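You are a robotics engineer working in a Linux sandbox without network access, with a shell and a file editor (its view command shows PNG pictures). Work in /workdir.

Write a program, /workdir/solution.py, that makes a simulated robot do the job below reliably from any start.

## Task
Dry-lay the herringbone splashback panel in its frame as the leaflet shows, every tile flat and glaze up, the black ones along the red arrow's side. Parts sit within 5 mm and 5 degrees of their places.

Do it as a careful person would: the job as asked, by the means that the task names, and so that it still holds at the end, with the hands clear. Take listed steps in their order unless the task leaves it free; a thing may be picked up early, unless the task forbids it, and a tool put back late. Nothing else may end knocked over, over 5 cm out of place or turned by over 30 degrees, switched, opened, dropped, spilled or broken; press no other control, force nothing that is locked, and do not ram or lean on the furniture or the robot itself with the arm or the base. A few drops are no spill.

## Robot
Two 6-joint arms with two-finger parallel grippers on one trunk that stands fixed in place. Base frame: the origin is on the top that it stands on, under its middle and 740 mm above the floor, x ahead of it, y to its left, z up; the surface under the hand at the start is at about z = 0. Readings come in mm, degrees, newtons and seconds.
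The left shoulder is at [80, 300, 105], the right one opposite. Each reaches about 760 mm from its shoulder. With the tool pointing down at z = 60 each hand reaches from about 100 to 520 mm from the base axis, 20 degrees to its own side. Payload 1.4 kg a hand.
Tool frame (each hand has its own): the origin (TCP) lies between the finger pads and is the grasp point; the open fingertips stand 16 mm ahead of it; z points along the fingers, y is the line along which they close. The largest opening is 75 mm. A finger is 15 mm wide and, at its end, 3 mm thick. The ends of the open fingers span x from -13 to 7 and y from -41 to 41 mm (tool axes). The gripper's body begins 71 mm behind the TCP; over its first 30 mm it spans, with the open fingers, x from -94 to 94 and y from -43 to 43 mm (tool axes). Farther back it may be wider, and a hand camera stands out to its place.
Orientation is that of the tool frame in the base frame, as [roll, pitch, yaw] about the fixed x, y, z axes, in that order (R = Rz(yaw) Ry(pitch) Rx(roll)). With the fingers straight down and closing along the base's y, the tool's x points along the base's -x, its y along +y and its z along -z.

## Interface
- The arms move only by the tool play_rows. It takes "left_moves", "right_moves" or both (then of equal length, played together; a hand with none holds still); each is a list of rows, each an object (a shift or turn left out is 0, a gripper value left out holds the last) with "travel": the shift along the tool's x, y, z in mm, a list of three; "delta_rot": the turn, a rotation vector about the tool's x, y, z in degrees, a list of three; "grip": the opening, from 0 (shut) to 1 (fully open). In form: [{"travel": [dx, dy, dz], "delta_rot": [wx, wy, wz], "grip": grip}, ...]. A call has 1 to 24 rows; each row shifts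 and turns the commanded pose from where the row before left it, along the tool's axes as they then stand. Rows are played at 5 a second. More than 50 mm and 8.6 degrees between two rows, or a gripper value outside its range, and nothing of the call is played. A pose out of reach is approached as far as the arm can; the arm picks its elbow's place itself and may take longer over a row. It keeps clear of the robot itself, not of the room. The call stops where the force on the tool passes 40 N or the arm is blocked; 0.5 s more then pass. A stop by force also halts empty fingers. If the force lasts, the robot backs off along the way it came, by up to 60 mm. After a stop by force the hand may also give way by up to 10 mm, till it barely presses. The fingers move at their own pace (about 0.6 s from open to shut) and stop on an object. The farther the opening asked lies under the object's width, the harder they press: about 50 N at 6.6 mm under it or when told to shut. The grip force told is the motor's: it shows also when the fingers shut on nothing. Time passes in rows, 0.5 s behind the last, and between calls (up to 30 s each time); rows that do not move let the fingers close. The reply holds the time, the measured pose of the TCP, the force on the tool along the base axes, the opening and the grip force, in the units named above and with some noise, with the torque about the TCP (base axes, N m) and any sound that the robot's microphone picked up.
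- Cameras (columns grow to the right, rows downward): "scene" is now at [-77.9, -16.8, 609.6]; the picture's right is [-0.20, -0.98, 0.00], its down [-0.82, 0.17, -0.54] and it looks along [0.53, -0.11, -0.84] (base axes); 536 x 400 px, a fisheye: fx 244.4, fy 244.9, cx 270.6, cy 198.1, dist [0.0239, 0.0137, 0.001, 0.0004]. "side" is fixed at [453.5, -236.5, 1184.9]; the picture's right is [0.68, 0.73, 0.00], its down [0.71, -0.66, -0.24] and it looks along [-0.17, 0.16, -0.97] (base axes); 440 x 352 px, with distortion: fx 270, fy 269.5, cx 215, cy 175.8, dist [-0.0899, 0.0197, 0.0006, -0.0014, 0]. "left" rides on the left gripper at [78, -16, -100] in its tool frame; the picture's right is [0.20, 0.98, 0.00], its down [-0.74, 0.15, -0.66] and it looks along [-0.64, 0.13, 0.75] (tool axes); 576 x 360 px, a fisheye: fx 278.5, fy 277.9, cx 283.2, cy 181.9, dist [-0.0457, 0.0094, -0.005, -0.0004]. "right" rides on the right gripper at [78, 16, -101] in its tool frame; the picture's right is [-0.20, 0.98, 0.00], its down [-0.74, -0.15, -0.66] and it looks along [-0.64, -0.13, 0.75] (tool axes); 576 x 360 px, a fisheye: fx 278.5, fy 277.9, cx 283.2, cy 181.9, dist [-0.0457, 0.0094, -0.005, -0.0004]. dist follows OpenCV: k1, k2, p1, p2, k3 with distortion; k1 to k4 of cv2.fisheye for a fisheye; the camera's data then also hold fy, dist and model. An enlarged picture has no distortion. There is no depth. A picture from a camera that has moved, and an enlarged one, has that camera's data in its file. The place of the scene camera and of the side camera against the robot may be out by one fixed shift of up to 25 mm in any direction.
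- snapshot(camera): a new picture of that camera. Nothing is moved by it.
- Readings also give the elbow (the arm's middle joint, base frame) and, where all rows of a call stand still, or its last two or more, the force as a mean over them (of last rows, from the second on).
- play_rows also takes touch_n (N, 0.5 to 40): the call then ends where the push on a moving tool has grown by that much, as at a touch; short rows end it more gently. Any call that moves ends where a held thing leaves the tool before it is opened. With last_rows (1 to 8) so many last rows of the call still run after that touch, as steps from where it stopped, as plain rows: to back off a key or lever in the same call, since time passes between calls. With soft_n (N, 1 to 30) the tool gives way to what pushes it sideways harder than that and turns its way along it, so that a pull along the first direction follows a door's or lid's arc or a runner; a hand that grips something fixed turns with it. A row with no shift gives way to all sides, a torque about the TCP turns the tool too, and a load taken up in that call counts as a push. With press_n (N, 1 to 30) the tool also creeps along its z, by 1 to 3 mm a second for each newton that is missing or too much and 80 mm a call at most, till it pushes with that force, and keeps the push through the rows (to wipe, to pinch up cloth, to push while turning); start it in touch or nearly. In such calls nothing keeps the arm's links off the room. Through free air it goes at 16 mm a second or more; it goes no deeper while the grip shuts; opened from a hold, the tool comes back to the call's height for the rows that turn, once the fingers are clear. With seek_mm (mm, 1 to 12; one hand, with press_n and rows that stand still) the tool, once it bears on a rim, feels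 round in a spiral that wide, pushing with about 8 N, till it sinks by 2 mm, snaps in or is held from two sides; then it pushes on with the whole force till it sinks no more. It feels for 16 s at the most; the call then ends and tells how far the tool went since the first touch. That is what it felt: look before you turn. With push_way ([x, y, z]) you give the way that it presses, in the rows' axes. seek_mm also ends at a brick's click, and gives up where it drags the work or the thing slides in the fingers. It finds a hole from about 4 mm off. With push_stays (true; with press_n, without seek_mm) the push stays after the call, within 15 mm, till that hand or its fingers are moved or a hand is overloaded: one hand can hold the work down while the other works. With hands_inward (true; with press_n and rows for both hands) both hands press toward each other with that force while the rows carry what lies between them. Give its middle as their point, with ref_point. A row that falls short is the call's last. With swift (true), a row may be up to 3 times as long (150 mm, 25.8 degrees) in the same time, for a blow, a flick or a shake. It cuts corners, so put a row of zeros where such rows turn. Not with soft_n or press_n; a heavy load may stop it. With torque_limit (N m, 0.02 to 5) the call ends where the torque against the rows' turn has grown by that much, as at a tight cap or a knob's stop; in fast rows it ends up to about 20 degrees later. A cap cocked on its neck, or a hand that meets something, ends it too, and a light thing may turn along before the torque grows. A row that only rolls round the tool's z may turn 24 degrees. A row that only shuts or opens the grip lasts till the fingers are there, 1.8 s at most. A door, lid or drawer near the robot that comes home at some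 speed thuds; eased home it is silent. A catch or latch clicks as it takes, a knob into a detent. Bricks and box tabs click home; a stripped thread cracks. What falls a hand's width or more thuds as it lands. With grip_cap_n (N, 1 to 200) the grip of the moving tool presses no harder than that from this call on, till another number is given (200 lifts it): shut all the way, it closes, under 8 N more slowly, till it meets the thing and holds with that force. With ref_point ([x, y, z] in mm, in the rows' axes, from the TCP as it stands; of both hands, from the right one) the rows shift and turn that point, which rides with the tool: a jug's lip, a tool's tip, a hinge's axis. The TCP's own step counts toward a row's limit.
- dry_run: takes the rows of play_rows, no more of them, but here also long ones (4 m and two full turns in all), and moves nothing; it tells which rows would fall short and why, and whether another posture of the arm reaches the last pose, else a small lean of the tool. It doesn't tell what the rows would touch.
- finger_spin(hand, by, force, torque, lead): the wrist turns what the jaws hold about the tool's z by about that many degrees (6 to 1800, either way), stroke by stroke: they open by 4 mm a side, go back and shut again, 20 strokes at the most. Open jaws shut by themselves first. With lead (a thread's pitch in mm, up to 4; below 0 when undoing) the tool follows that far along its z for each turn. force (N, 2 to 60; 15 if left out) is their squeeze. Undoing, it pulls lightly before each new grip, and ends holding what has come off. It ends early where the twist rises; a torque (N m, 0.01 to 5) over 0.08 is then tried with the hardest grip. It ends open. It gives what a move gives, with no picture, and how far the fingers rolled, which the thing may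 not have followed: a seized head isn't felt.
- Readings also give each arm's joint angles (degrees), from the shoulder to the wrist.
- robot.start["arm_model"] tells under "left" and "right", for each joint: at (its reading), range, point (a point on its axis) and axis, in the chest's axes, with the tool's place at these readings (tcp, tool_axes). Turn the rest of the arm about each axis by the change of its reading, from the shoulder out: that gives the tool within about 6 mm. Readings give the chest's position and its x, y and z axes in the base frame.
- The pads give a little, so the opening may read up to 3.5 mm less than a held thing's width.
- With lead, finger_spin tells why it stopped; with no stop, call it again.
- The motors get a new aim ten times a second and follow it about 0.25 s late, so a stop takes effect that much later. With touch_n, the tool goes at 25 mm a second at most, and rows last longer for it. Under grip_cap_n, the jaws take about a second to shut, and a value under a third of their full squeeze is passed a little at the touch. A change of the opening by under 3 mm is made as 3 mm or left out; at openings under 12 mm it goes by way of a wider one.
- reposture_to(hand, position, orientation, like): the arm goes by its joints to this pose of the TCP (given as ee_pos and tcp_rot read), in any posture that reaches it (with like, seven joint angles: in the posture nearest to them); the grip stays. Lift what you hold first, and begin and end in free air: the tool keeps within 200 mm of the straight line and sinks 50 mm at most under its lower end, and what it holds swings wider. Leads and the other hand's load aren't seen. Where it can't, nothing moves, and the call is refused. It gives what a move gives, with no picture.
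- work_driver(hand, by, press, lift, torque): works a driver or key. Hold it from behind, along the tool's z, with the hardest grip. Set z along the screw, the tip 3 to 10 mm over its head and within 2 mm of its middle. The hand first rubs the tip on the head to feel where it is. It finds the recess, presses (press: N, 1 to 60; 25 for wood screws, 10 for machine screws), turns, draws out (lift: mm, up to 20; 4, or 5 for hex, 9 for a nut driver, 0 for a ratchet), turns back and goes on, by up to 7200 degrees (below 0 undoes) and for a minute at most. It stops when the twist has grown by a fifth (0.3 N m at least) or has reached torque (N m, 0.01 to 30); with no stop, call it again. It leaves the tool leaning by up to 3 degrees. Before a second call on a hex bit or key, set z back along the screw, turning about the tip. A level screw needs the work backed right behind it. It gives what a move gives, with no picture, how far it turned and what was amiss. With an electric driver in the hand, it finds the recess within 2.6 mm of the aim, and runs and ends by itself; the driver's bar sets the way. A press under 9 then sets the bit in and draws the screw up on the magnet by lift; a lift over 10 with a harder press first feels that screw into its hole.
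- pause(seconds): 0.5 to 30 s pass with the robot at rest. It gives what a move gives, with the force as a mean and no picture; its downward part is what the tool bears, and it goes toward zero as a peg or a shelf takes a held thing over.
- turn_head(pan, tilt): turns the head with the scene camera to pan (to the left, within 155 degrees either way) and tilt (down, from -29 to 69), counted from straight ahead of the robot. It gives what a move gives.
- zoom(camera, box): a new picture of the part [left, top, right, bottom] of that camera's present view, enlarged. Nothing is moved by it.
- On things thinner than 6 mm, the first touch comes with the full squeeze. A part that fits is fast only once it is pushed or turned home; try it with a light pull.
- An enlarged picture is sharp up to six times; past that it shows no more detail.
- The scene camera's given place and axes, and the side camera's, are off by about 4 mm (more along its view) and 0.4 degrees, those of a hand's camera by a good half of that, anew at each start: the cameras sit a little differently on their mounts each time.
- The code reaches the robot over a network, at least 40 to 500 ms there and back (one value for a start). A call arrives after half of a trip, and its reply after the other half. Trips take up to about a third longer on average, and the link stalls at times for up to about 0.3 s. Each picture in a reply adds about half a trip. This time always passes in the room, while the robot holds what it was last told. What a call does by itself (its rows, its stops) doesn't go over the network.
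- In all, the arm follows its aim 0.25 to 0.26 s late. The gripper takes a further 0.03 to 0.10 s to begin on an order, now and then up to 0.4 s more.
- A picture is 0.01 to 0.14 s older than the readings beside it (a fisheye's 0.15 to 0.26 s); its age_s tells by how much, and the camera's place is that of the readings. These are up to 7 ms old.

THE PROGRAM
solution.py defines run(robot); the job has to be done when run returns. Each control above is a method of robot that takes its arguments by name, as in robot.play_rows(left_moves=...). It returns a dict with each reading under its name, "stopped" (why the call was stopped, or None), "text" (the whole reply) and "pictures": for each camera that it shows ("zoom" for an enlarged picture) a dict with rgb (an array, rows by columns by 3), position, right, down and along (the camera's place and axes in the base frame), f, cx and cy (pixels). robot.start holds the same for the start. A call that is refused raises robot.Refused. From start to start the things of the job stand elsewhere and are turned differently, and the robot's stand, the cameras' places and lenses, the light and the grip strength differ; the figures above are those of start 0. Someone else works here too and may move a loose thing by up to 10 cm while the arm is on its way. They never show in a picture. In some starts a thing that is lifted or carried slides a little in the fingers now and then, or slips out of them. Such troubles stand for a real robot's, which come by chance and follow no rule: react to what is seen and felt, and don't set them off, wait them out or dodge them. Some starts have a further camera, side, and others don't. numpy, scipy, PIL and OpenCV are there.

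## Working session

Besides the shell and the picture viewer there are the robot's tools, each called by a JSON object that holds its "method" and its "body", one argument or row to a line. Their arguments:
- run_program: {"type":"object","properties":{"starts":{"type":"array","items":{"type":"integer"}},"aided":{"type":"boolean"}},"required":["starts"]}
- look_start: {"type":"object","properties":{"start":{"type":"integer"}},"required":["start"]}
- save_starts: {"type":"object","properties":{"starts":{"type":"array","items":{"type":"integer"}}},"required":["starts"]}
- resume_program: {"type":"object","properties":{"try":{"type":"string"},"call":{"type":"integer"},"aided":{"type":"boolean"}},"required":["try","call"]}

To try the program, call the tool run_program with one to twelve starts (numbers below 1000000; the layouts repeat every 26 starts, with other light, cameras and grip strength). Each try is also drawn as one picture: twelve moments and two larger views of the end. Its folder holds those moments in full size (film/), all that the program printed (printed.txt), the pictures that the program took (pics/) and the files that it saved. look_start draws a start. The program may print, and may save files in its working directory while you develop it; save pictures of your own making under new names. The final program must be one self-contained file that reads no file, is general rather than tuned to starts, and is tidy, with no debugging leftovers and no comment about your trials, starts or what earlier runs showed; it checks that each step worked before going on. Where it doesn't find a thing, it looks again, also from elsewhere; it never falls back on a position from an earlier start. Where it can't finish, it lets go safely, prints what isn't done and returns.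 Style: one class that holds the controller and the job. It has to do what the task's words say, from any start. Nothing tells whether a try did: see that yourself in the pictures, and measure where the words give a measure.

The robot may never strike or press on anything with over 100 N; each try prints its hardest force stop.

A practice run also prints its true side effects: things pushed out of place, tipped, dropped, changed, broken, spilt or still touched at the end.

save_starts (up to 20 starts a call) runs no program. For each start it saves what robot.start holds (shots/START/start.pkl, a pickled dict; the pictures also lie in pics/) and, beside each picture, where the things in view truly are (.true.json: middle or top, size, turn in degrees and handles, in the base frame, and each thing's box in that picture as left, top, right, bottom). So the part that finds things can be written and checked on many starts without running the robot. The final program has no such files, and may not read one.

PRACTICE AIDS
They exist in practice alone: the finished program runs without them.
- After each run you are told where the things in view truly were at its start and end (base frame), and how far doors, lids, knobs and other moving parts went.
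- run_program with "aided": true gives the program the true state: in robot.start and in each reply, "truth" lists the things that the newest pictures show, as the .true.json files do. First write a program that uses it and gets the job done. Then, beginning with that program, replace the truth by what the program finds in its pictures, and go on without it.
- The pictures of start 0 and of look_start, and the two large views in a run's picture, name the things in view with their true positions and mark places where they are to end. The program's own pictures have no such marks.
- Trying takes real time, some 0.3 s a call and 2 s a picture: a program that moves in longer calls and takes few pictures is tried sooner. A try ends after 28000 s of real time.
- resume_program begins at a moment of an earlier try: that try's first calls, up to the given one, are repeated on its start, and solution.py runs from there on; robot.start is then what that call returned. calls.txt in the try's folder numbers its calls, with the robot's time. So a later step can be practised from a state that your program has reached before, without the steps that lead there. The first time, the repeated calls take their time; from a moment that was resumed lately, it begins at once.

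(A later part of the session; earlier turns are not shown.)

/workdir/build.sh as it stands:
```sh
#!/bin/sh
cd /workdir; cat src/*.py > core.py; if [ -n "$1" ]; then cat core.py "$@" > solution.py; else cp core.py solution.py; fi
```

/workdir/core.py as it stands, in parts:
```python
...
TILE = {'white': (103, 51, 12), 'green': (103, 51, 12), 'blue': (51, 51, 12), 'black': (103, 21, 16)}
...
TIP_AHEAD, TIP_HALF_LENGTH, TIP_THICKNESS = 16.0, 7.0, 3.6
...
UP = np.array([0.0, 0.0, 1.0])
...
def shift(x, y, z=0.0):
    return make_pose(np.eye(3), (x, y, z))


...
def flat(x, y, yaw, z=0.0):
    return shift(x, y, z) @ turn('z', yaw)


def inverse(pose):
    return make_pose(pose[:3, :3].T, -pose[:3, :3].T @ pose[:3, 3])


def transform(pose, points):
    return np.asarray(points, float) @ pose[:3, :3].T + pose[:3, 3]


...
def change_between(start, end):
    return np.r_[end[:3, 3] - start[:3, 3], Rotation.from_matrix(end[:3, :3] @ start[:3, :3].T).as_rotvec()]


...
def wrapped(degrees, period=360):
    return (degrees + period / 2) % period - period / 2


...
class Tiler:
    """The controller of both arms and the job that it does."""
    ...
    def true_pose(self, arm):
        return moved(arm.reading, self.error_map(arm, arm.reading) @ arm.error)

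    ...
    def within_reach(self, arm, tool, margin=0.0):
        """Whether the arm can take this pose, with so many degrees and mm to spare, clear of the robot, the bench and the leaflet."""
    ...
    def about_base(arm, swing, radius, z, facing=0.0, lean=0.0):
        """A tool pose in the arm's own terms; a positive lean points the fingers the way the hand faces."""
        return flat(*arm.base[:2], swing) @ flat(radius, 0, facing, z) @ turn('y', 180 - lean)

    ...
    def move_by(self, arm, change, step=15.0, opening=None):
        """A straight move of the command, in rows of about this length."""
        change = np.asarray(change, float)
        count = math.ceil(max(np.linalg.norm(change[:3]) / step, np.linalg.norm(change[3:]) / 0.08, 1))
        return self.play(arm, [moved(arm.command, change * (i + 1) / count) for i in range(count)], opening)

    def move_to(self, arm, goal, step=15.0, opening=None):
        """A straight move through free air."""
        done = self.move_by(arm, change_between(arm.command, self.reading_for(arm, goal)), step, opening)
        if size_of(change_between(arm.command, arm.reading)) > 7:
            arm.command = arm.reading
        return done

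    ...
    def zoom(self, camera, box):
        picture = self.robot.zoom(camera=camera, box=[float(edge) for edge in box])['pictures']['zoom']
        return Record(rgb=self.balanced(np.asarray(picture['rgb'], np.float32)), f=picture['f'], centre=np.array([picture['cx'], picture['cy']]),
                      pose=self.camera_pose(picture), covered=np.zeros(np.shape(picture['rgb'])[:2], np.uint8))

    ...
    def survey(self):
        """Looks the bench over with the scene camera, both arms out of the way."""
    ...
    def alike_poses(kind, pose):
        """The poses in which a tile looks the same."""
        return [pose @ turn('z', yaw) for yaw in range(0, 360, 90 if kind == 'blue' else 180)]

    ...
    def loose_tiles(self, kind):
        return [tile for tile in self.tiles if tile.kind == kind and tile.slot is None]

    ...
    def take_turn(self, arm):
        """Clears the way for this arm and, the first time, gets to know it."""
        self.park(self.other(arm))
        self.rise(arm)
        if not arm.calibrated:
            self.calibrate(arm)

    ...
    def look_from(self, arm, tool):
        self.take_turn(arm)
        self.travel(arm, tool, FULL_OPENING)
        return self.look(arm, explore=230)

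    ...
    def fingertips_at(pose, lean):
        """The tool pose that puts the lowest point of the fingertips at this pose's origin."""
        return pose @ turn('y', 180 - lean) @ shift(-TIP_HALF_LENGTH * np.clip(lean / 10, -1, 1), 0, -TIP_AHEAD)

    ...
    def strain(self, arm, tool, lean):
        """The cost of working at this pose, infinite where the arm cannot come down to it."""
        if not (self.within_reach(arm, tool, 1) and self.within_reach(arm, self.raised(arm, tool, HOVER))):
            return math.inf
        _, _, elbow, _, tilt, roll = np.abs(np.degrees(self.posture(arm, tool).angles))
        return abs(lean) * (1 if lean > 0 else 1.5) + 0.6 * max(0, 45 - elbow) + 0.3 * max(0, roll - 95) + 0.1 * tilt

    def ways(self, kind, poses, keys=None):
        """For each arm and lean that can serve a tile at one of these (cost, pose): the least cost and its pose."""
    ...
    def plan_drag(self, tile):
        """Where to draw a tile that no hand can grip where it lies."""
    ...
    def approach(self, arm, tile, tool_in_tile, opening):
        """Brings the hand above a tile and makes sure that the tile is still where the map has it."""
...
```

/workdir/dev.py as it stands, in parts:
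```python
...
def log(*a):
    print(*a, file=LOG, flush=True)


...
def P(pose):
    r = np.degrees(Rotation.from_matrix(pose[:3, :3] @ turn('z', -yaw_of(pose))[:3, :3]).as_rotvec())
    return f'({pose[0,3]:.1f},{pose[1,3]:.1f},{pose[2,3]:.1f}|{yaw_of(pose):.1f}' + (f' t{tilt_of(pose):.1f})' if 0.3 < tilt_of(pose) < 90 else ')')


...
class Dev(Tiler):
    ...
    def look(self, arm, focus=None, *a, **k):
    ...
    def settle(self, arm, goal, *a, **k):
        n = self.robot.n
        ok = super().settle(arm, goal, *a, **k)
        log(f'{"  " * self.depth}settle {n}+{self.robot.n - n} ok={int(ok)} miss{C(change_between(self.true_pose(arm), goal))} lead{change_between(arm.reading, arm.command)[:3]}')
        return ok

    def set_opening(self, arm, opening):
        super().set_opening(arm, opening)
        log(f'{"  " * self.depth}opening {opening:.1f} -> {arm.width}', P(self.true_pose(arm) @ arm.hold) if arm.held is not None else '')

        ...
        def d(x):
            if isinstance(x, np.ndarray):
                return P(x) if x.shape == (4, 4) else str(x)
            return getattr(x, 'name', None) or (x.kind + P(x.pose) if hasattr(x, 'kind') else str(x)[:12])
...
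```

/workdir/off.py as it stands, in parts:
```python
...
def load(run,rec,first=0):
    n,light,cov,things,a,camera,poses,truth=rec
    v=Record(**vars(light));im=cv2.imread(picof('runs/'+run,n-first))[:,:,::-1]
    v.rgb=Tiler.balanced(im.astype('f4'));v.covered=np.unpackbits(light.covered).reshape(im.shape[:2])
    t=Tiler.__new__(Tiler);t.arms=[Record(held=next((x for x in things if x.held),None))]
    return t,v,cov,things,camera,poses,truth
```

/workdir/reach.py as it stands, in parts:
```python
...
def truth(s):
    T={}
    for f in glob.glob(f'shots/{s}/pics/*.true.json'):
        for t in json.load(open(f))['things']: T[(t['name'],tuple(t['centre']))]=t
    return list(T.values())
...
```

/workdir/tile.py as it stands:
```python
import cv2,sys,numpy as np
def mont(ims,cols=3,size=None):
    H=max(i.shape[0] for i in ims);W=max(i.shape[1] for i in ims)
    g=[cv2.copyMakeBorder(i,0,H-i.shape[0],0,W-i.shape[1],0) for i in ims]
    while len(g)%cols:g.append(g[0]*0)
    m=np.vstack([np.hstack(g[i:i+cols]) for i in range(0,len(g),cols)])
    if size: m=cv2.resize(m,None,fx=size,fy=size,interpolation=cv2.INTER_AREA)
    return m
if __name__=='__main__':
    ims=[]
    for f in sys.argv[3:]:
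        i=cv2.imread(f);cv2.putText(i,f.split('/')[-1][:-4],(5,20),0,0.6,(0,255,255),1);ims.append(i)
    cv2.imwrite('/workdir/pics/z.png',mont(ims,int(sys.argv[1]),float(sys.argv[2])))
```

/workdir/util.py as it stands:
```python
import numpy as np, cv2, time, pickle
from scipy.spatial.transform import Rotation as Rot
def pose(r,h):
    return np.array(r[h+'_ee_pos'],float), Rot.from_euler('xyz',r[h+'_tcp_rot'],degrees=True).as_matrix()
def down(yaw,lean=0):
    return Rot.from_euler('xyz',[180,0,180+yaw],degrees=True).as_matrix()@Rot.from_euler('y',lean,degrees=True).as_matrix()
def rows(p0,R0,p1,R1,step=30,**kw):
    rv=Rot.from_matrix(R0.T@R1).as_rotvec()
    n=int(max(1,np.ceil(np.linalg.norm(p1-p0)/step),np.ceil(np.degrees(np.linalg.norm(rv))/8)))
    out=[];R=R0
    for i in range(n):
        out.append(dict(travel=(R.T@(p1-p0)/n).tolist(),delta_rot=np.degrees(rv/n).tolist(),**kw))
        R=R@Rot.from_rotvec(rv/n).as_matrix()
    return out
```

View /workdir/runs/021_start1/film.png

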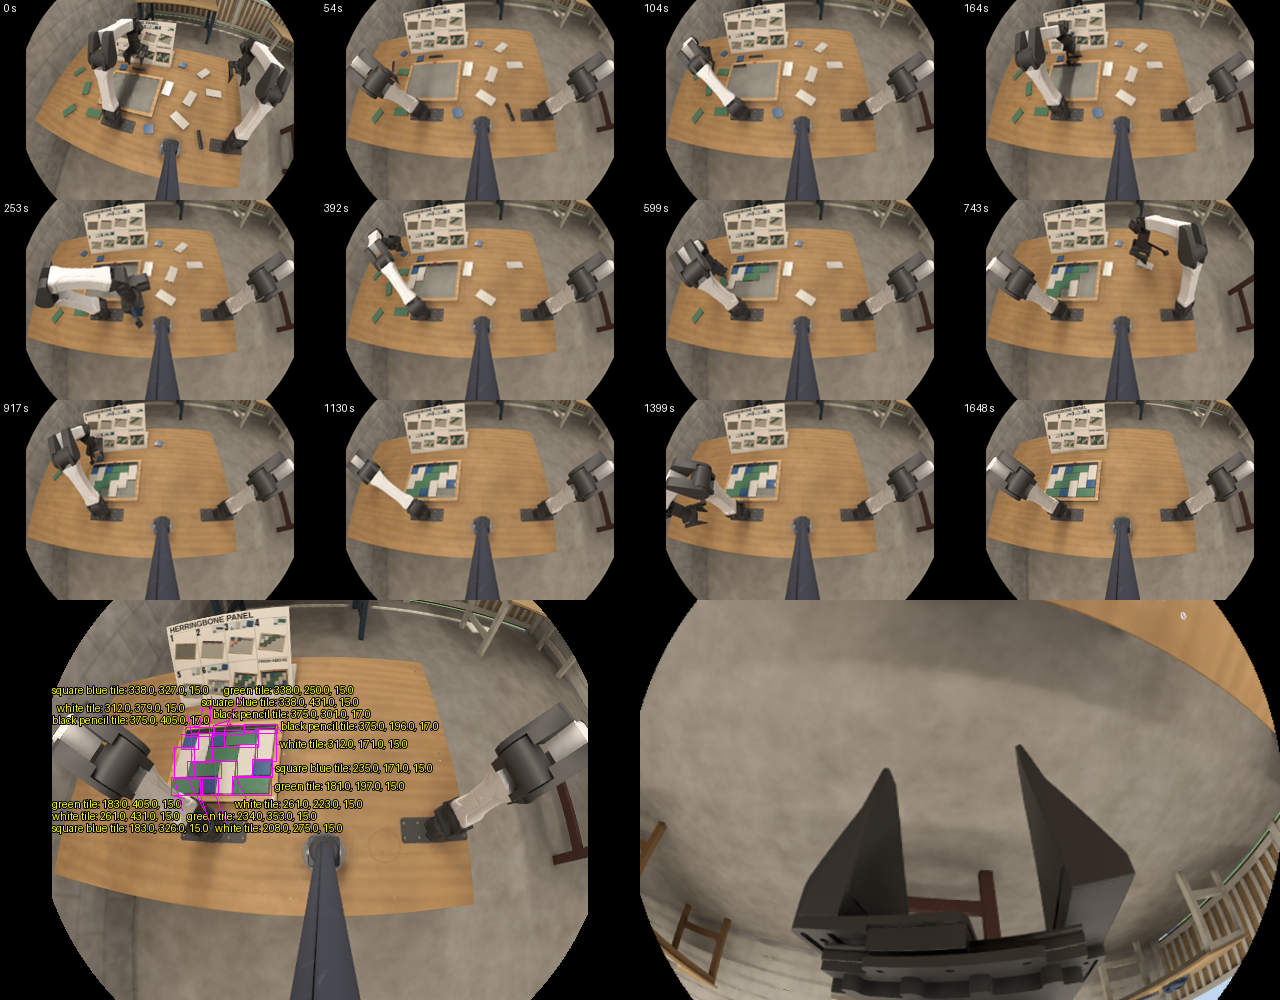

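```bash
cd /workdir && awk '/^put_down 594/,/^lay 619/' runs/021_start1/log.txt | grep -v settle | cut -c1-190; awk '/^=== 744/,/^=== 774/' runs/021_start1/log.txt | cut -c1-190;  awk '/^=== 834/,/^=== 849/' runs/021_start1/log.txt | cut -c1-190; awk '/^search 916/,0' runs/021_start1/log.txt | grep -v "^ *settle\|^ *look\|^ *opening\|survey\|search" | cut -c1-130 | head -40
```

```text
put_down 594 right (324.0,8.0,0.0|-0.0)
  look 596 r tr=1 d[1.2 -2.0 -0.5|-0.0 -0.5 -0.1] sd[1.6 1.2 1.3] n=154/190 foc=0.98 (322.7,3.0,39.0|0.1 t0.8) moved[-0.0 -1.9 -0.1|0.0 -1.2 0.2] est-true [-11.4  -3.    2. ] 0.1
  opening 65.0 -> 65.5 
  look 603 r tr=1 d[0.9 0.7 -1.8|0.0 -0.3 -0.0] sd[1.1 0.6 0.5] n=179/186 foc=1.00 (326.7,8.6,0.0|-0.3) moved[2.0 0.0 0.0|0.0 -0.0 -0.3] est-true [-9.3 -1.4  0. ] -0.3
=== 605 t=767 white tile (column 5, row 3)
pick 605 left white(329.1,81.7,0.0|-6.0) (329.1,81.7,0.0|-6.0) 0
  look 609 l tr=1 d[0.7 0.1 0.3|0.4 -0.2 -0.2] sd[0.7 0.3 0.4] n=306/362 foc=1.00 (330.1,81.9,0.0|-6.2) moved[1.0 0.2 -0.0|-0.0 0.0 -0.2] est-true [-7.9 -1.1  0. ] -0.2
  look 611 l tr=1 d[0.3 0.9 0.1|0.1 -0.2 0.1] sd[0.7 0.3 0.4] n=238/292 foc=1.00 (330.0,82.1,0.0|-6.1) moved[-0.1 0.2 -0.0|-0.0 0.0 0.1] est-true [-8.  -0.9  0. ] -0.1
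  look 614 l tr=1 d[0.5 0.4 -0.3|0.2 0.0 0.1] sd[0.7 0.3 0.4] n=200/250 foc=1.00 (329.9,82.2,0.0|-6.0) moved[-0.1 0.1 0.0|0.0 0.0 0.1] est-true [-8.1 -0.8  0. ] 0.0
  opening 0.0 -> 50.5 
  look 617 l tr=1 d[0.2 -0.6 -0.3|-0.0 -0.1 -0.1] sd[0.7 0.3 0.4] n=197/250 foc=1.00 (328.6,81.2,9.4|-6.1 t0.5) moved[0.6 -0.6 -0.2|-0.1 -0.0 -0.1] est-true [-9.3 -1.9  0.4] -0.1
lay 619 left white tile (column 5, row 3) (251.8,220.3,9.4|0.0)
=== 744 t=946 blue tile (column 6, row 4)
pick 744 right blue(543.9,21.0,-0.0|73.5) (543.9,21.0,-0.0|73.5) 38
  look 748 r tr=0 d[-5.0 -5.8 1.0|0.9 -2.2 -0.5] sd[1.4 2.8 1.4] n=100/235 foc=0.00 (543.9,21.0,-0.0|73.5) moved[0.0 0.0 0.0|0.0 0.0 0.0] est-true [-13.1  -0.   -0. ] -0.5
TROUBLE 748 the blue tile is not where it was
=== 748 t=959 blue tile (column 6, row 4)
find_lost 750 right
  look 752 r tr=1 d[-1.3 9.1 -9.2|-0.7 2.0 -0.1] sd[1.3 2.2 1.1] n=152/274
  fallen_in 752 namespace(rg blue(543.9,21.0,-0.0|73.5)
  -> None
  look 754 r tr=1 d[-0.7 0.8 -2.4|-0.5 1.0 0.2] sd[2.1 2.4 1.4] n=44/44
  fallen_in 754 namespace(rg blue(543.9,21.0,-0.0|73.5)
  -> None
drag 754 right blue(544.4,27.1,-13.5|73.5 t2.4) (-4.9,0.0,28.8|-0.0) (484.4,27.1,-13.5|73.5 t2.4)
  look 756 r tr=1 d[-0.1 5.2 -1.5|-0.3 0.3 0.3] sd[1.2 1.7 0.6] n=132/232 foc=1.00 (543.0,31.9,-13.4|74.0 t2.4) moved[-1.4 4.8 0.0|0.0 0.0 0.5] est-true [-13.8  11.  -13.4] 0.0
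  look 758 r tr=1 d[-0.3 0.9 0.0|-0.2 0.8 0.7] sd[1.1 1.7 0.4] n=133/231 foc=1.00 (542.7,33.8,-13.4|74.5 t2.4) moved[-0.2 1.9 0.0|0.0 0.0 0.5] est-true [-14.   12.9 -13.4] 0.5
  settle 759+1 ok=1 miss[0.0 -0.2 0.5|0.2 0.0 0.1] lead[-0.4  0.   3. ]
opening 60.0 -> 60.4 
look 774 r tr=1 d[2.0 -0.5 1.2|-0.3 -0.2 -0.9] sd[0.6 2.  0.8] n=144/305 foc=0.00 (482.6,27.0,-13.4|74.5 t2.4) moved[0.0 0.0 0.0|0.0 0.0 0.0] est-true [-37.1   7.  -13.4] 0.5
=== 774 t=993 blue tile (column 6, row 4)
=== 834 t=1075 green tile (column 5, row 5)
drag 834 left green(341.7,796.0,0.0|142.3) (0.0,1.9,29.4|-90.0) (272.8,738.2,0.0|142.3)
  look 837 l tr=1 d[-0.1 0.0 -0.2|-0.4 -0.2 -0.1] sd[1.9 1.9 0.5] n=70/70 foc=1.00 (342.2,795.9,0.0|142.6) moved[0.5 -0.1 0.0|0.0 0.0 0.3] est-true [-8.8 -2.1  0. ] -0.4
  settle 838+1 ok=1 miss[0.6 1.0 -1.4|0.1 -0.2 -0.1] lead[2.2 1.2 1.6]
opening 60.0 -> 59.9 
look 849 l tr=0 d[-0.5 -0.6 -0.7|-0.2 0.1 0.0] sd[2.1 2.  1.2] n=1/62 foc=0.00 (272.3,737.1,0.0|142.6) moved[0.0 0.0 0.0|0.0 0.0 0.0]
=== 849 t=1102 green tile (column 5, row 5)
-> frame (261.9,298.4,-0.0|0.0) 17 gre(331.3,783.1,0.0|142.2)
drag 919 left green(331.3,783.1,0.0|142.2) (0.0,1.9,29.4|-90.0) (286.3,705.2,0.0|142.2)
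=== 935 t=1228 green tile (column 5, row 5)
-> frame (261.9,298.4,-0.0|0.0) 16 
-> frame (261.9,298.4,-0.0|0.0) 17 gre(328.9,775.1,0.0|142.1)
drag 946 left green(328.9,775.1,0.0|142.1) (0.0,1.9,29.4|-90.0) (259.9,717.3,0.0|142.1)
=== 962 t=1265 green tile (column 5, row 5)
-> frame (261.9,298.4,-0.0|0.0) 16 
-> frame (261.9,298.4,-0.0|0.0) 17 gre(325.0,772.2,0.0|142.3)
drag 979 left green(325.0,772.2,0.0|142.3) (0.0,1.9,29.4|-90.0) (256.1,714.3,0.0|142.3)
=== 992 t=1311 green tile (column 5, row 5)
-> frame (261.9,298.4,-0.0|0.0) 16 
-> frame (261.9,298.4,-0.0|0.0) 17 gre(318.1,768.1,0.0|142.6)
drag 1005 left green(318.1,768.1,0.0|142.6) (0.0,1.9,29.4|-90.0) (288.1,716.2,0.0|142.6)
=== 1019 t=1349 green tile (column 5, row 5)
-> frame (261.9,298.4,-0.0|0.0) 16 
-> frame (261.9,298.4,-0.0|0.0) 17 gre(316.9,762.0,0.0|142.4)
drag 1030 left green(316.9,762.0,0.0|142.4) (-0.0,-1.1,29.4|-90.0) (286.9,710.0,0.0|142.4)
=== 1043 t=1382 green tile (column 5, row 5)
-> frame (261.9,298.4,-0.0|0.0) 16 
-> frame (261.9,298.4,-0.0|0.0) 17 gre(311.9,753.0,0.0|142.3)
drag 1060 left green(311.9,753.0,0.0|142.3) (-0.0,-1.1,29.4|-90.0) (266.0,714.5,0.0|142.3)
=== 1075 t=1429 green tile (column 5, row 5)
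-> frame (261.9,298.4,-0.0|0.0) 17 bla(155.5,808.1,-0.0|70.2)
-> frame (261.9,298.4,-0.0|0.0) 17 gre(304.0,748.7,0.0|142.9)
drag 1088 left green(304.0,748.7,0.0|142.9) (-0.0,-1.1,29.4|-90.0) (286.5,718.4,0.0|142.9)
=== 1105 t=1470 green tile (column 5, row 5)
-> frame (261.9,298.4,-0.0|0.0) 16 
-> frame (261.9,298.4,-0.0|0.0) 17 gre(303.3,744.3,0.0|142.7)
drag 1116 left green(303.3,744.3,0.0|142.7) (-0.0,-1.1,29.4|-90.0) (276.5,721.8,0.0|142.7)
=== 1135 t=1507 green tile (column 5, row 5)
-> frame (261.9,298.4,-0.0|0.0) 16 
-> frame (261.9,298.4,-0.0|0.0) 17 gre(299.6,741.1,0.0|142.5)
drag 1152 left green(299.6,741.1,0.0|142.5) (-0.0,-1.1,29.4|-90.0) (282.1,710.8,0.0|142.5)
=== 1172 t=1557 green tile (column 5, row 5)
-> frame (261.9,298.4,-0.0|0.0) 16 
-> frame (261.9,298.4,-0.0|0.0) 17 gre(295.5,736.5,0.0|142.6)
drag 1185 left green(295.5,736.5,0.0|142.6) (-0.0,-1.1,29.4|-90.0) (268.7,714.0,0.0|142.6)
=== 1205 t=1600 green tile (column 5, row 5)
pick 1207 left green(287.3,729.8,0.0|143.2) (287.3,729.8,0.0|-36.8) -20
```

```bash
cd /workdir && cat > x2.py <<'E'
RESUME='021_start1/S0834.pkl'
def job(t):
    tile=t.loose_tiles('green')[0];arm=t.arms[0]
    def where():
        t.robot.zoom(camera='left',box=[100,0,476,250])
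        return [(x['centre'],x['yaw']) for x in t.robot.truth if 'green' in x['name'] and x['centre'][1]>600]
    cost,goal,arm,press=t.plan_drag(tile)
    t.approach(arm,tile,press,0)
    start=tile.pose
    way=change_between(start,goal)[:2];way/=np.linalg.norm(way)
    t.move_to(arm, shift(0, 0, 9) @ start @ press, 12)
    t.settle(arm, shift(0, 0, 4) @ start @ press, 2, 2)
    def show(s):
        log(s,'tip',transform(t.true_pose(arm),TIP_AHEAD*UP),'lead',change_between(arm.reading,arm.command)[:3],'F',t.robot.last['left_force'],where())
    show('above')
    t.move_by(arm,[0,0,-18,0,0,0],4);show('pressed')
    for k in range(3):
        t.move_by(arm,np.r_[way*10,0,0,0,0],4);show('drag')
    t.move_by(arm,[0,0,-12,0,0,0],4);show('pressed')
    for k in range(3):
        t.move_by(arm,np.r_[way*10,0,0,0,0],4);show('drag')
    t.move_by(arm,[0,0,45,0,0,0],9);show('up')
    t.set_opening(arm,60);t.look(arm,tile,explore=150)
    # radial lean
    for lean in (30,0):
        out=tile.pose[:2,3]-arm.base[:2];yaw=math.degrees(math.atan2(out[1],out[0]))
        press=inverse(tile.pose)@t.fingertips_at(flat(*tile.pose[:2,3],yaw+(0 if lean else 90),12),lean)
        if not t.within_reach(arm,tile.pose@press):log('no reach');continue
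        t.approach(arm,tile,press,0);start=tile.pose
        t.move_to(arm, shift(0, 0, 9) @ start @ press, 12)
        t.settle(arm, shift(0, 0, 4) @ start @ press, 2, 2);show('above')
        t.move_by(arm,[0,0,-18,0,0,0],4);show('pressed')
        for k in range(3):
            t.move_by(arm,np.r_[way*10,0,0,0,0],4);show('drag')
        t.move_by(arm,[0,0,-12,0,0,0],4);show('pressed')
        for k in range(3):
            t.move_by(arm,np.r_[way*10,0,0,0,0],4);show('drag')
        t.move_by(arm,[0,0,45,0,0,0],9);show('up')
        c=where()[0][0];tile.pose[:2,3]=c[0]-9,c[1]-2
E
./build.sh dev.py x2.py
```

```text
(no output)
```

{"method": "resume_program", "body": {
  "try": "021_start1",
  "call": 834,
  "aided": true
}}

```text
start 1: the program ran to its end; ended at 1046 s after 2 calls; force stops 2, the hardest at 40 N; side effects: none; picture: runs/022_start1/film.png
truly, at the start (base frame, mm): black pencil tile middle [453.0, 307.0, 8.0], turned -89.0 degrees; black pencil tile middle [75.0, -143.0, 8.0], turned -162.0 degrees; black pencil tile middle [407.0, 651.0, 8.0], turned 20.0 degrees; square blue tile middle [557.0, 21.0, 6.0], turned -106.0 degrees; white tile middle [520.0, -130.0, 6.0], turned -39.0 degrees; white tile middle [338.0, 83.0, 6.0], turned -6.0 degrees; square blue tile middle [73.0, 124.0, 6.0], turned -165.0 degrees; green tile middle [351.0, 798.0, 6.0], turned 143.0 degrees; green tile middle [344.0, 532.0, 6.0], turned -99.0 degrees; green tile middle [34.0, 668.0, 6.0], turned -39.0 degrees; green tile middle [222.0, 622.0, 6.0], turned 16.0 degrees; white tile middle [373.0, -201.0, 6.0], turned 94.0 degrees; white tile middle [301.0, -57.0, 6.0], turned 160.0 degrees; white tile middle [156.0, -20.0, 6.0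], turned -125.0 degrees; square blue tile middle [521.0, 595.0, 6.0], turned -25.0 degrees; square blue tile middle [447.0, 426.0, 6.0], turned -174.0 degrees
truly, at the end (base frame, mm): black pencil tile middle [375.0, 195.0, 17.0], turned 90.0 degrees; black pencil tile middle [375.0, 405.0, 17.0], turned 90.0 degrees; black pencil tile middle [375.0, 301.0, 17.0], turned 90.0 degrees; square blue tile middle [557.0, 21.0, 6.0], turned -106.0 degrees; white tile middle [312.0, 379.0, 15.0], turned 0.0 degrees; white tile middle [338.0, 83.0, 6.0], turned -6.0 degrees; square blue tile middle [338.0, 431.0, 15.0], turned 180.0 degrees; green tile middle [351.0, 798.0, 6.0], turned 143.0 degrees; green tile middle [336.0, 220.0, 15.0], turned -90.0 degrees; green tile middle [34.0, 668.0, 6.0], turned -39.0 degrees; green tile middle [217.0, 345.0, 15.0], turned 75.0 degrees; white tile middle [373.0, -201.0, 6.0], turned 94.0 degrees; white tile middle [261.0, 431.0, 15.0], turned 180.0 degrees; white tile middle [156.0, -20.0, 6.0], turned -125.0 degrees; square blue tile middle [337.0, 327.0, 15.0], turned 0.0 degrees; square blue tile middle [447.0, 426.0, 6.0], turned -174.0 degrees
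Traceback (most recent call last):
  File "solution.py", line 1749, in run
    job(t)
    ~~~^^^
  File "solution.py", line 1765, in job
    t.approach(arm,tile,press,0)
    ~~~~~~~~~~^^^^^^^^^^^^^^^^^^
  File "solution.py", line 1217, in approach
    self.travel(arm, self.raised(arm, tile.pose @ tool_in_tile, HOVER), opening)
    ~~~~~~~~~~~^^^^^^^^^^^^^^^^^^^^^^^^^^^^^^^^^^^^^^^^^^^^^^^^^^^^^^^^^^^^^^^^^
  File "solution.py", line 377, in travel
    poses = self.route(arm, self.true_pose(arm), goal)
  File "solution.py", line 330, in route
    raise RuntimeError(f'no free way for the {arm.name} arm')
RuntimeError: no free way for the left arm
calls 836 time 1045.4 real 3 done 16
```

```bash
cd /workdir && head -3 runs/021_start1/calls.txt; sed -n '446,452p;832,836p' runs/021_start1/calls.txt; tail -2 runs/021_start1/calls.txt; echo; head -2 runs/022_start1/calls.txt; tail -4 runs/022_start1/calls.txt; cat runs/022_start1/log.txt | head -5; sed -n '446,452p' runs/020_start1/calls.txt
```

```text
1 1.3 s turn_head
2 1.6 s snapshot
3 5.4 s play_rows
446 558.7 s play_rows
447 560.3 s play_rows
448 560.5 s zoom
449 564.4 s play_rows
450 564.6 s zoom
451 566.3 s play_rows
452 567.5 s play_rows
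832 1073.2 s play_rows
833 1074.8 s play_rows
834 1075.0 s zoom
835 1081.5 s play_rows
836 1084.1 s play_rows
1236 1647.6 s play_rows
1237 1647.9 s zoom

1 1.3 s turn_head
2 1.6 s snapshot
833 1037.8 s play_rows
834 1038.0 s zoom
835 1044.0 s play_rows
836 1045.4 s play_rows
   !! 836 None [('left hand out of reach, ', 'row 3 (row 3: joint 1 at its end (1 is at the shoulder); short by 29.0 mm and 4.0 degrees)')]
Traceback (most recent call last):
  File "solution.py", line 1749, in run
    job(t)
    ~~~^^^
446 558.7 s play_rows
447 560.3 s play_rows
448 560.5 s zoom
449 564.5 s play_rows
450 564.8 s zoom
451 566.5 s play_rows
452 567.6 s play_rows
```

View /workdir/runs/022_start1/film.png

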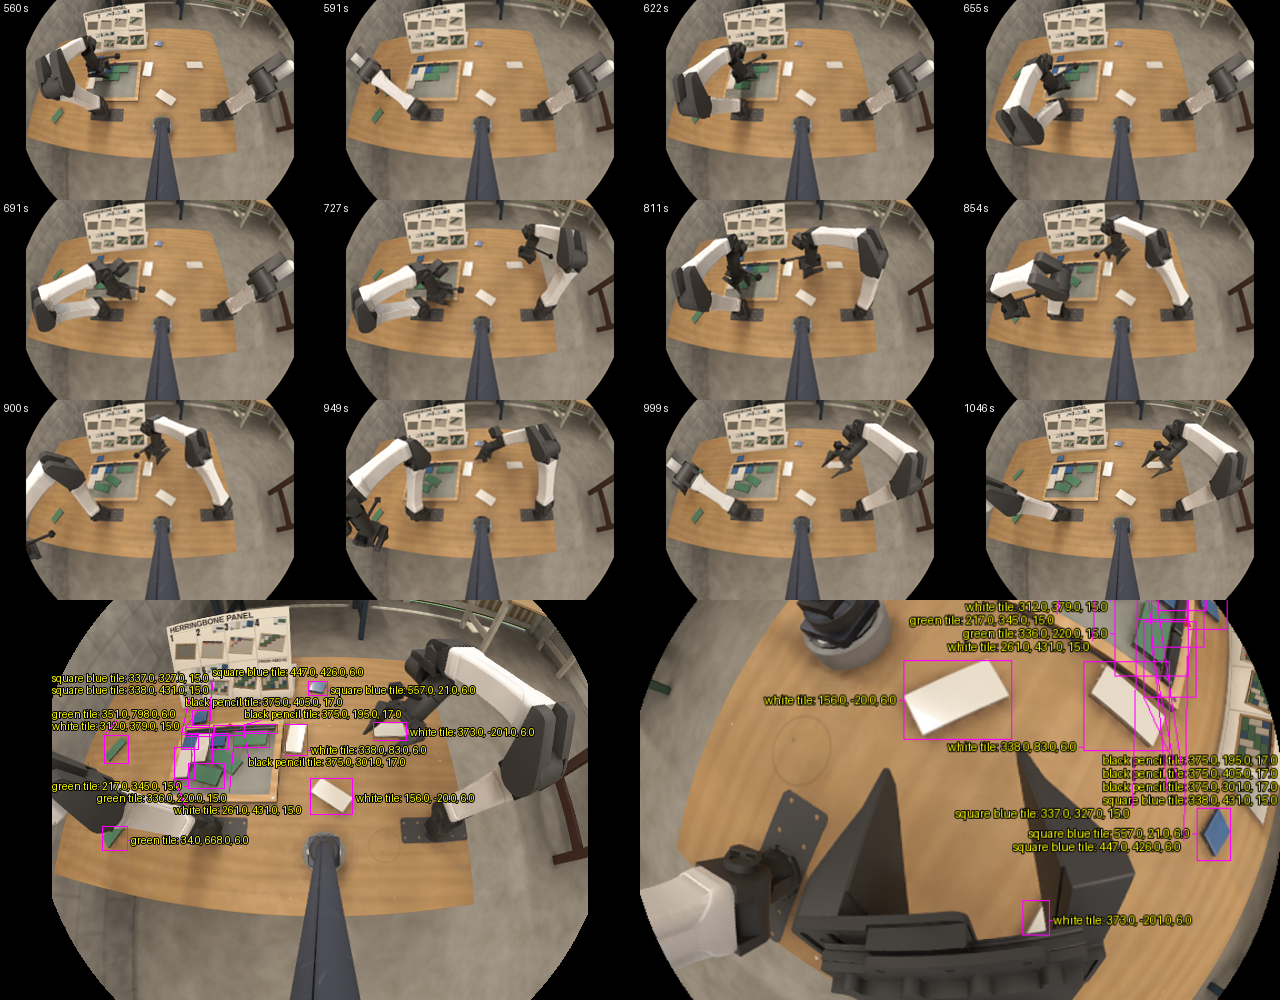

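```bash
cd /workdir && python3 - <<'E'
s=open('x2.py').read()
s=s.replace("RESUME='021_start1/S0834.pkl'\n","Dev.finish=lambda t:job(t)\n")
s=s.replace("    tile=t.loose_tiles('green')[0];arm=t.arms[0]\n","""    t.survey();arm=t.arms[0];t.take_turn(arm)
    t.look_from(arm,t.about_base(arm,60,500,100,0,20))
    tile=max(t.loose_tiles('green'),key=lambda x:x.pose[1,3]);log(P(tile.pose))
""").replace("[1]>600","[1]>690")
open('x2.py','w').write(s)
E
./build.sh dev.py x2.py
```

```text
(no output)
```

{"method": "run_program", "body": {
  "starts": [1],
  "aided": true
}}

```text
start 1: the program ran to its end; ended at 76 s after 54 calls; force stops 0; side effects: none; picture: runs/023_start1/film.png
truly, at the start (base frame, mm): black pencil tile middle [453.0, 307.0, 8.0], turned -89.0 degrees; black pencil tile middle [75.0, -143.0, 8.0], turned -162.0 degrees; black pencil tile middle [407.0, 651.0, 8.0], turned 20.0 degrees; square blue tile middle [557.0, 21.0, 6.0], turned -106.0 degrees; white tile middle [520.0, -130.0, 6.0], turned -39.0 degrees; white tile middle [338.0, 83.0, 6.0], turned -6.0 degrees; square blue tile middle [73.0, 124.0, 6.0], turned -165.0 degrees; green tile middle [351.0, 798.0, 6.0], turned 143.0 degrees; green tile middle [344.0, 532.0, 6.0], turned -99.0 degrees; green tile middle [34.0, 668.0, 6.0], turned -39.0 degrees; green tile middle [222.0, 622.0, 6.0], turned 16.0 degrees; white tile middle [373.0, -201.0, 6.0], turned 94.0 degrees; white tile middle [301.0, -57.0, 6.0], turned 160.0 degrees; white tile middle [156.0, -20.0, 6.0], turned -125.0 degrees; square blue tile middle [521.0, 595.0, 6.0], turned -25.0 degrees; square blue tile middle [447.0, 426.0, 6.0], turned -174.0 degrees
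truly, at the end (base frame, mm): black pencil tile middle [453.0, 307.0, 8.0], turned -89.0 degrees; black pencil tile middle [75.0, -143.0, 8.0], turned -162.0 degrees; black pencil tile middle [407.0, 651.0, 8.0], turned 20.0 degrees; square blue tile middle [557.0, 21.0, 6.0], turned -106.0 degrees; white tile middle [520.0, -130.0, 6.0], turned -39.0 degrees; white tile middle [338.0, 83.0, 6.0], turned -6.0 degrees; square blue tile middle [73.0, 124.0, 6.0], turned -165.0 degrees; green tile middle [336.0, 774.0, 6.0], turned 147.0 degrees; green tile middle [344.0, 532.0, 6.0], turned -99.0 degrees; green tile middle [34.0, 668.0, 6.0], turned -39.0 degrees; green tile middle [222.0, 622.0, 6.0], turned 16.0 degrees; white tile middle [373.0, -201.0, 6.0], turned 94.0 degrees; white tile middle [301.0, -57.0, 6.0], turned 160.0 degrees; white tile middle [156.0, -20.0, 6.0], turned -125.0 degrees; square blue tile middle [521.0, 595.0, 6.0], turned -25.0 degrees; square blue tile middle [447.0, 426.0, 6.0], turned -174.0 degrees
Traceback (most recent call last):
  File "solution.py", line 1752, in run
    t.run()
    ~~~~~^^
  File "solution.py", line 1570, in run
    self.finish()
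    ~~~~~~~~~~~^^
  File "solution.py", line 1758, in <lambda>
    Dev.finish=lambda t:job(t)
                        ~~~^^^
  File "solution.py", line 1788, in job
    t.approach(arm,tile,press,0);start=tile.pose
    ~~~~~~~~~~^^^^^^^^^^^^^^^^^^
  File "solution.py", line 1223, in approach
    raise RuntimeError(f'the {tile.kind} tile is not where it was')
RuntimeError: the green tile is not where it was
calls 54 time 75.6 real 56 done 0
```

```bash
cd /workdir && cut -c1-170 runs/023_start1/log.txt | tail -50
```

```text
survey 2
-> frame (262.0,298.1,-0.0|0.0) 14 whi(292.5,-58.4,0.0|160.4) whi(512.0,-132.5,0.0|140.8) gre(25.6,665.3,0.0|141.4) blu(549.4,18.8,-0.0|73.0) blu(64.4,122.5,-0.0|15.5) bl
calibrate 11 left
  look 19 l tr=1 d[-6.8 1.0 -0.2|-0.3 -2.2 -0.0] sd[0.7 0.5 0.8] n=340/341
  look 21 l tr=1 d[-0.4 -4.2 -1.6|0.3 -0.4 -0.2] sd[0.2 0.2 0.4] n=352/352
look 24 l tr=1 d[-1.6 -0.5 1.5|-0.1 -0.3 -0.4] sd[3.1 2.7 2.6] n=56/56
(344.5,797.9,0.0|142.1)
look 26 l tr=1 d[1.4 0.8 -3.8|-0.9 -0.1 -0.2] sd[2.8 2.5 0.5] n=70/70 foc=1.00 (342.5,796.6,0.0|142.6) moved[-1.9 -1.3 0.0|0.0 -0.0 0.5] est-true [-8.5 -1.4  0. ] -0.4
settle 27+2 ok=1 miss[1.0 1.0 1.9|0.4 -0.2 -0.4] lead[-0.4  0.9 -2. ]
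above tip [345.1 800.4  17.6] lead [-0.4  0.9 -2. ] F [-1.6, -3.0, -0.5] [([351.0, 798.0, 6.0], 143.0)]
pressed tip [345.6 802.2  16.1] lead [ -0.8  -0.8 -18.3] F [2.8, 4.8, 6.8] [([351.0, 798.0, 6.0], 143.0)]
drag tip [345.7 801.8  16.8] lead [ -5.5  -8.7 -18.4] F [2.6, 5.6, 4.1] [([351.0, 798.0, 6.0], 143.0)]
drag tip [346.  799.6  17.2] lead [-10.5 -14.9 -18.2] F [6.5, 10.8, 3.1] [([351.0, 797.0, 6.0], 143.0)]
drag tip [340.1 791.4  16.8] lead [ -9.5 -15.4 -17.8] F [3.8, 5.6, 2.3] [([350.0, 796.0, 6.0], 143.0)]
pressed tip [340.5 790.9  16.1] lead [ -9.8 -14.8 -29. ] F [3.2, 6.6, 6.2] [([350.0, 796.0, 6.0], 143.0)]
drag tip [341.4 790.3  16.5] lead [-15.4 -22.7 -28.8] F [3.8, 6.6, 3.6] [([350.0, 796.0, 6.0], 143.0)]
drag tip [335.9 782.5  16.4] lead [-14.8 -23.5 -28.5] F [1.5, 4.1, 3.2] [([346.0, 791.0, 6.0], 146.0)]
drag tip [331.  774.9  16.2] lead [-14.7 -24.6 -28.2] F [2.5, 3.7, 3.1] [([344.0, 788.0, 6.0], 148.0)]
up tip [315.2 748.3  28. ] lead [0.4 0.6 2.9] F [-0.5, -1.2, -1.5] [([336.0, 774.0, 6.0], 147.0)]
opening 60.0 -> 60.1 
look 50 l tr=0 d[0.0 0.0 0.0|0.0 0.0 0.0] sd[3.  2.9 1.5] n=0/36 foc=0.00 (342.5,796.6,0.0|142.6) moved[0.0 0.0 0.0|0.0 0.0 0.0] est-true [ 6.5 22.6  0. ] -4.4
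look 54 l tr=0 d[-0.9 0.6 -0.2|0.1 0.1 -0.5] sd[2.9 2.7 0.6] n=10/70 foc=0.00 (342.5,796.6,0.0|142.6) moved[0.0 0.0 0.0|0.0 0.0 0.0] est-true [ 6.5 22.6  0. ] -4.4
Traceback (most recent call last):
  File "solution.py", line 1752, in run
    t.run()
    ~~~~~^^
  File "solution.py", line 1570, in run
    self.finish()
    ~~~~~~~~~~~^^
  File "solution.py", line 1758, in <lambda>
    Dev.finish=lambda t:job(t)
                        ~~~^^^
  File "solution.py", line 1788, in job
    t.approach(arm,tile,press,0);start=tile.pose
    ~~~~~~~~~~^^^^^^^^^^^^^^^^^^
  File "solution.py", line 1223, in approach
    raise RuntimeError(f'the {tile.kind} tile is not where it was')
RuntimeError: the green tile is not where it was

frame (262.0,298.1,-0.0|0.0)
```

```bash
cd /workdir && cat simplan.py | head -50; cat > t11.py <<'E'
import pickle,numpy as np
from core import *
start=pickle.load(open('shots/0/start.pkl','rb'));t=Tiler(Record(start=start));arm=t.arms[0]
for lean in (0,10,20,30,38,44,47,50):
    row=[]
    for facing in (0,20,45,70,90):
        best=0
        for r in range(400,760,2):
            tool=t.fingertips_at(flat(*arm.base[:2],0)@flat(r,0,facing,5),lean)
            if t.strain(arm,tool,lean)<999:best=r
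        row.append(best)
    print(lean,row)
E
python3 t11.py
```

```text
from core import *
import pickle,time,sys
from reach import truth
np.set_printoptions(precision=0,suppress=True,linewidth=200)
class R: pass
for s in map(int,sys.argv[1:]):
    D=pickle.load(open(f'runs/013_start{s}/data.pkl','rb'));r=R();r.start=D['start'];t=Tiler(r)
    rd,vs=D['sets'][0]
    for v in vs: v.rgb=t.balanced(v.rgb.astype('f4'));t.cover(v, np.vstack([MAST[0] + 30 * CUBE, MAST[1] + 8 * CUBE]))
    t.scene_view=lambda p,h: Record(**vars(min(vs,key=lambda v:np.abs(t.pixels(v,p)-268).max())))
    t.find_frame(vs);plan=t.from_above(vs,MAP_LOW,MAP_HIGH,12);t.map_bench(plan);t.map_tiles(vs,plan)
    tr=truth(s);E=[];extra=[]
    for x in t.tiles:
        m=min(tr,key=lambda k:math.dist(k['centre'][:2],x.pose[:2,3]));e=x.pose[:2,3]-m['centre'][:2]
        if np.linalg.norm(e)<30: E.append(e)
        elif x.kind=='green': extra.append(x)
    e=np.median(E,0)
    for a in t.arms: a.error[10:12]=e
    t.tiles=extra+[Record(kind=[k for k in TILE if k in m['name']][0],pose=flat(*(m['centre'][:2]+e),m['yaw']),spread=LOOSE,slot=None,failures=0) for m in tr]
    t.bench.bare|=~t.bench.seen
    out=[];t0=time.time()
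    for slot in t.slots:
        for k in range(6):
            p=t.plan(slot)
            if p is None: out.append('NONE');break
            cv2.fillConvexPoly(t.bench.bare.view(np.uint8), np.int32(t.cells(t.footprint(p.tile, margin=10))[::-1]).T, 1)
            if p.action=='drag': out.append(f"\n   DRAG {p.tile.kind}{p.tile.pose[:2,3]}->{p.goal[:2,3]} c{p.cost:.0f} lean{180-tilt_of(p.press):.0f}")
            else:
                G=t.grip(slot.kind,p.lean);p.arm.held=p.tile;p.arm.hold=inverse(G)
                try: n=len(t.route(p.arm,t.raised(p.arm,p.start@G,HOVER),t.raised(p.arm,p.goal@G,HOVER)))
                except RuntimeError: n='NOWAY'
                p.arm.held=None
                out.append(f"{'RELAY' if p.action=='relay' else ''}{p.arm.name[0]}{p.lean}/{p.cost:.0f}/{n}"+(str(p.goal[:2,3]) if p.action=='relay' else ''))
            p.tile.pose=p.goal
            if p.action=='lay': p.tile.slot=slot;break
    print(s,round(time.time()-t0),' '.join(out))
0 [440, 444, 454, 470, 484]
10 [492, 492, 492, 490, 482]
20 [538, 536, 526, 508, 478]
30 [588, 582, 560, 524, 468]
38 [626, 618, 588, 536, 454]
44 [654, 646, 608, 544, 434]
47 [0, 0, 0, 0, 0]
50 [0, 0, 0, 0, 0]
```

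```bash
cd /workdir && ls runs | grep 013 | wc -l; cat > t12.py <<'E'
import pickle,numpy as np
from core import *
from reach import truth
for s in range(26):
    start=pickle.load(open(f'shots/{s}/start.pkl','rb'));t=Tiler(Record(start=start))
    out=[]
    for m in truth(s):
        k=[k for k in TILE if k in m['name']]
        if not k:continue
        k=k[0];pose=flat(*m['centre'][:2],m['yaw'])
        w=t.ways(k,[(0,p) for p in t.alike_poses(k,pose)])
        arm=min(t.arms,key=lambda a:math.dist(a.base[:2],pose[:2,3]));d=pose[:2,3]-arm.base[:2]
        rel=wrapped(m['yaw']-math.degrees(math.atan2(d[1],d[0])),90 if k=='blue' else 180)
        if not w: out.append(f'{k[:3]}:r{np.linalg.norm(d):.0f}/{abs(rel):.0f}')
        elif min(abs(l) for _,l in w)>=30: out.append(f'({k[:3]}{min(abs(l) for _,l in w)})')
    print(s,*out)
E
python3 t12.py
```

```text
6
0 whi:r506/84 whi:r564/62
1 (blu30) gre:r577/83 (blu30)
2 (gre30)
3 bla:r580/81 (blu30)
4 (whi30)
5 (gre38)
6 (blu38) (blu30) (blu30)
7 (whi30) (gre38)
8 (blu38)
9 (blu30) (blu30)
10 (bla30) (blu30) (whi30)
11 (blu38)
12 (blu30) whi:r589/75 gre:r607/36
13 (bla30)
14
15 (whi38) (blu30)
16 (bla30) whi:r576/52 gre:r583/84 (blu38)
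17 (blu30) (blu38)
18 (bla38) (blu30)
19 (bla30)
20 gre:r596/54
21 (whi30)
22 (blu30) gre:r580/76 (blu30) (blu30)
23 blu:r617/39
24 bla:r681/76 gre:r558/67 gre:r588/90 blu:r690/23 (blu30)
25 (blu30) whi:r642/88
```

```bash
cd /workdir && python3 tile.py 3 0.85 runs/021_start1/L0748.jpg runs/021_start1/L0752.jpg runs/021_start1/L0754.jpg runs/021_start1/L0756.jpg runs/021_start1/L0849.jpg runs/021_start1/L0609.jpg; grep -n "^ *look 6[0-4]" runs/021_start1/log.txt | cut -c1-60
```

```text
125:  look 603 r tr=1 d[0.9 0.7 -1.8|0.0 -0.3 -0.0] sd[1.1 0
128:  look 609 l tr=1 d[0.7 0.1 0.3|0.4 -0.2 -0.2] sd[0.7 0.
129:  look 611 l tr=1 d[0.3 0.9 0.1|0.1 -0.2 0.1] sd[0.7 0.3
132:  look 614 l tr=1 d[0.5 0.4 -0.3|0.2 0.0 0.1] sd[0.7 0.3
135:  look 617 l tr=1 d[0.2 -0.6 -0.3|-0.0 -0.1 -0.1] sd[0.7
141:  look 622 l tr=1 d[0.2 -1.2 0.4|0.1 -0.1 -0.2] sd[0.6 0
145:    look 623 l tr=1 d[0.0 -0.0 -0.0|-0.0 -0.0 0.0] sd[0.
146:    look 625 l tr=1 d[0.4 1.8 0.3|0.1 -0.0 0.1] sd[0.5 0
149:  look 627 l tr=1 d[0.0 -0.4 -0.4|0.2 0.0 -0.0] sd[0.6 0
152:  look 631 l tr=1 d[0.0 0.6 0.7|0.1 -0.1 -0.0] sd[0.6 0.
155:  look 634 l tr=1 d[-0.4 -0.1 -0.0|-0.1 -0.1 -0.1] sd[0.
157:  look 638 l tr=1 d[0.9 -0.7 -0.5|0.2 -0.3 -0.2] sd[0.2 
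161:  look 643 l tr=1 d[0.4 -0.3 0.2|0.0 -0.1 -0.1] sd[0.2 0
166:    look 647 l tr=1 d[0.1 0.6 -0.5|0.0 -0.0 0.2] sd[0.2 
```

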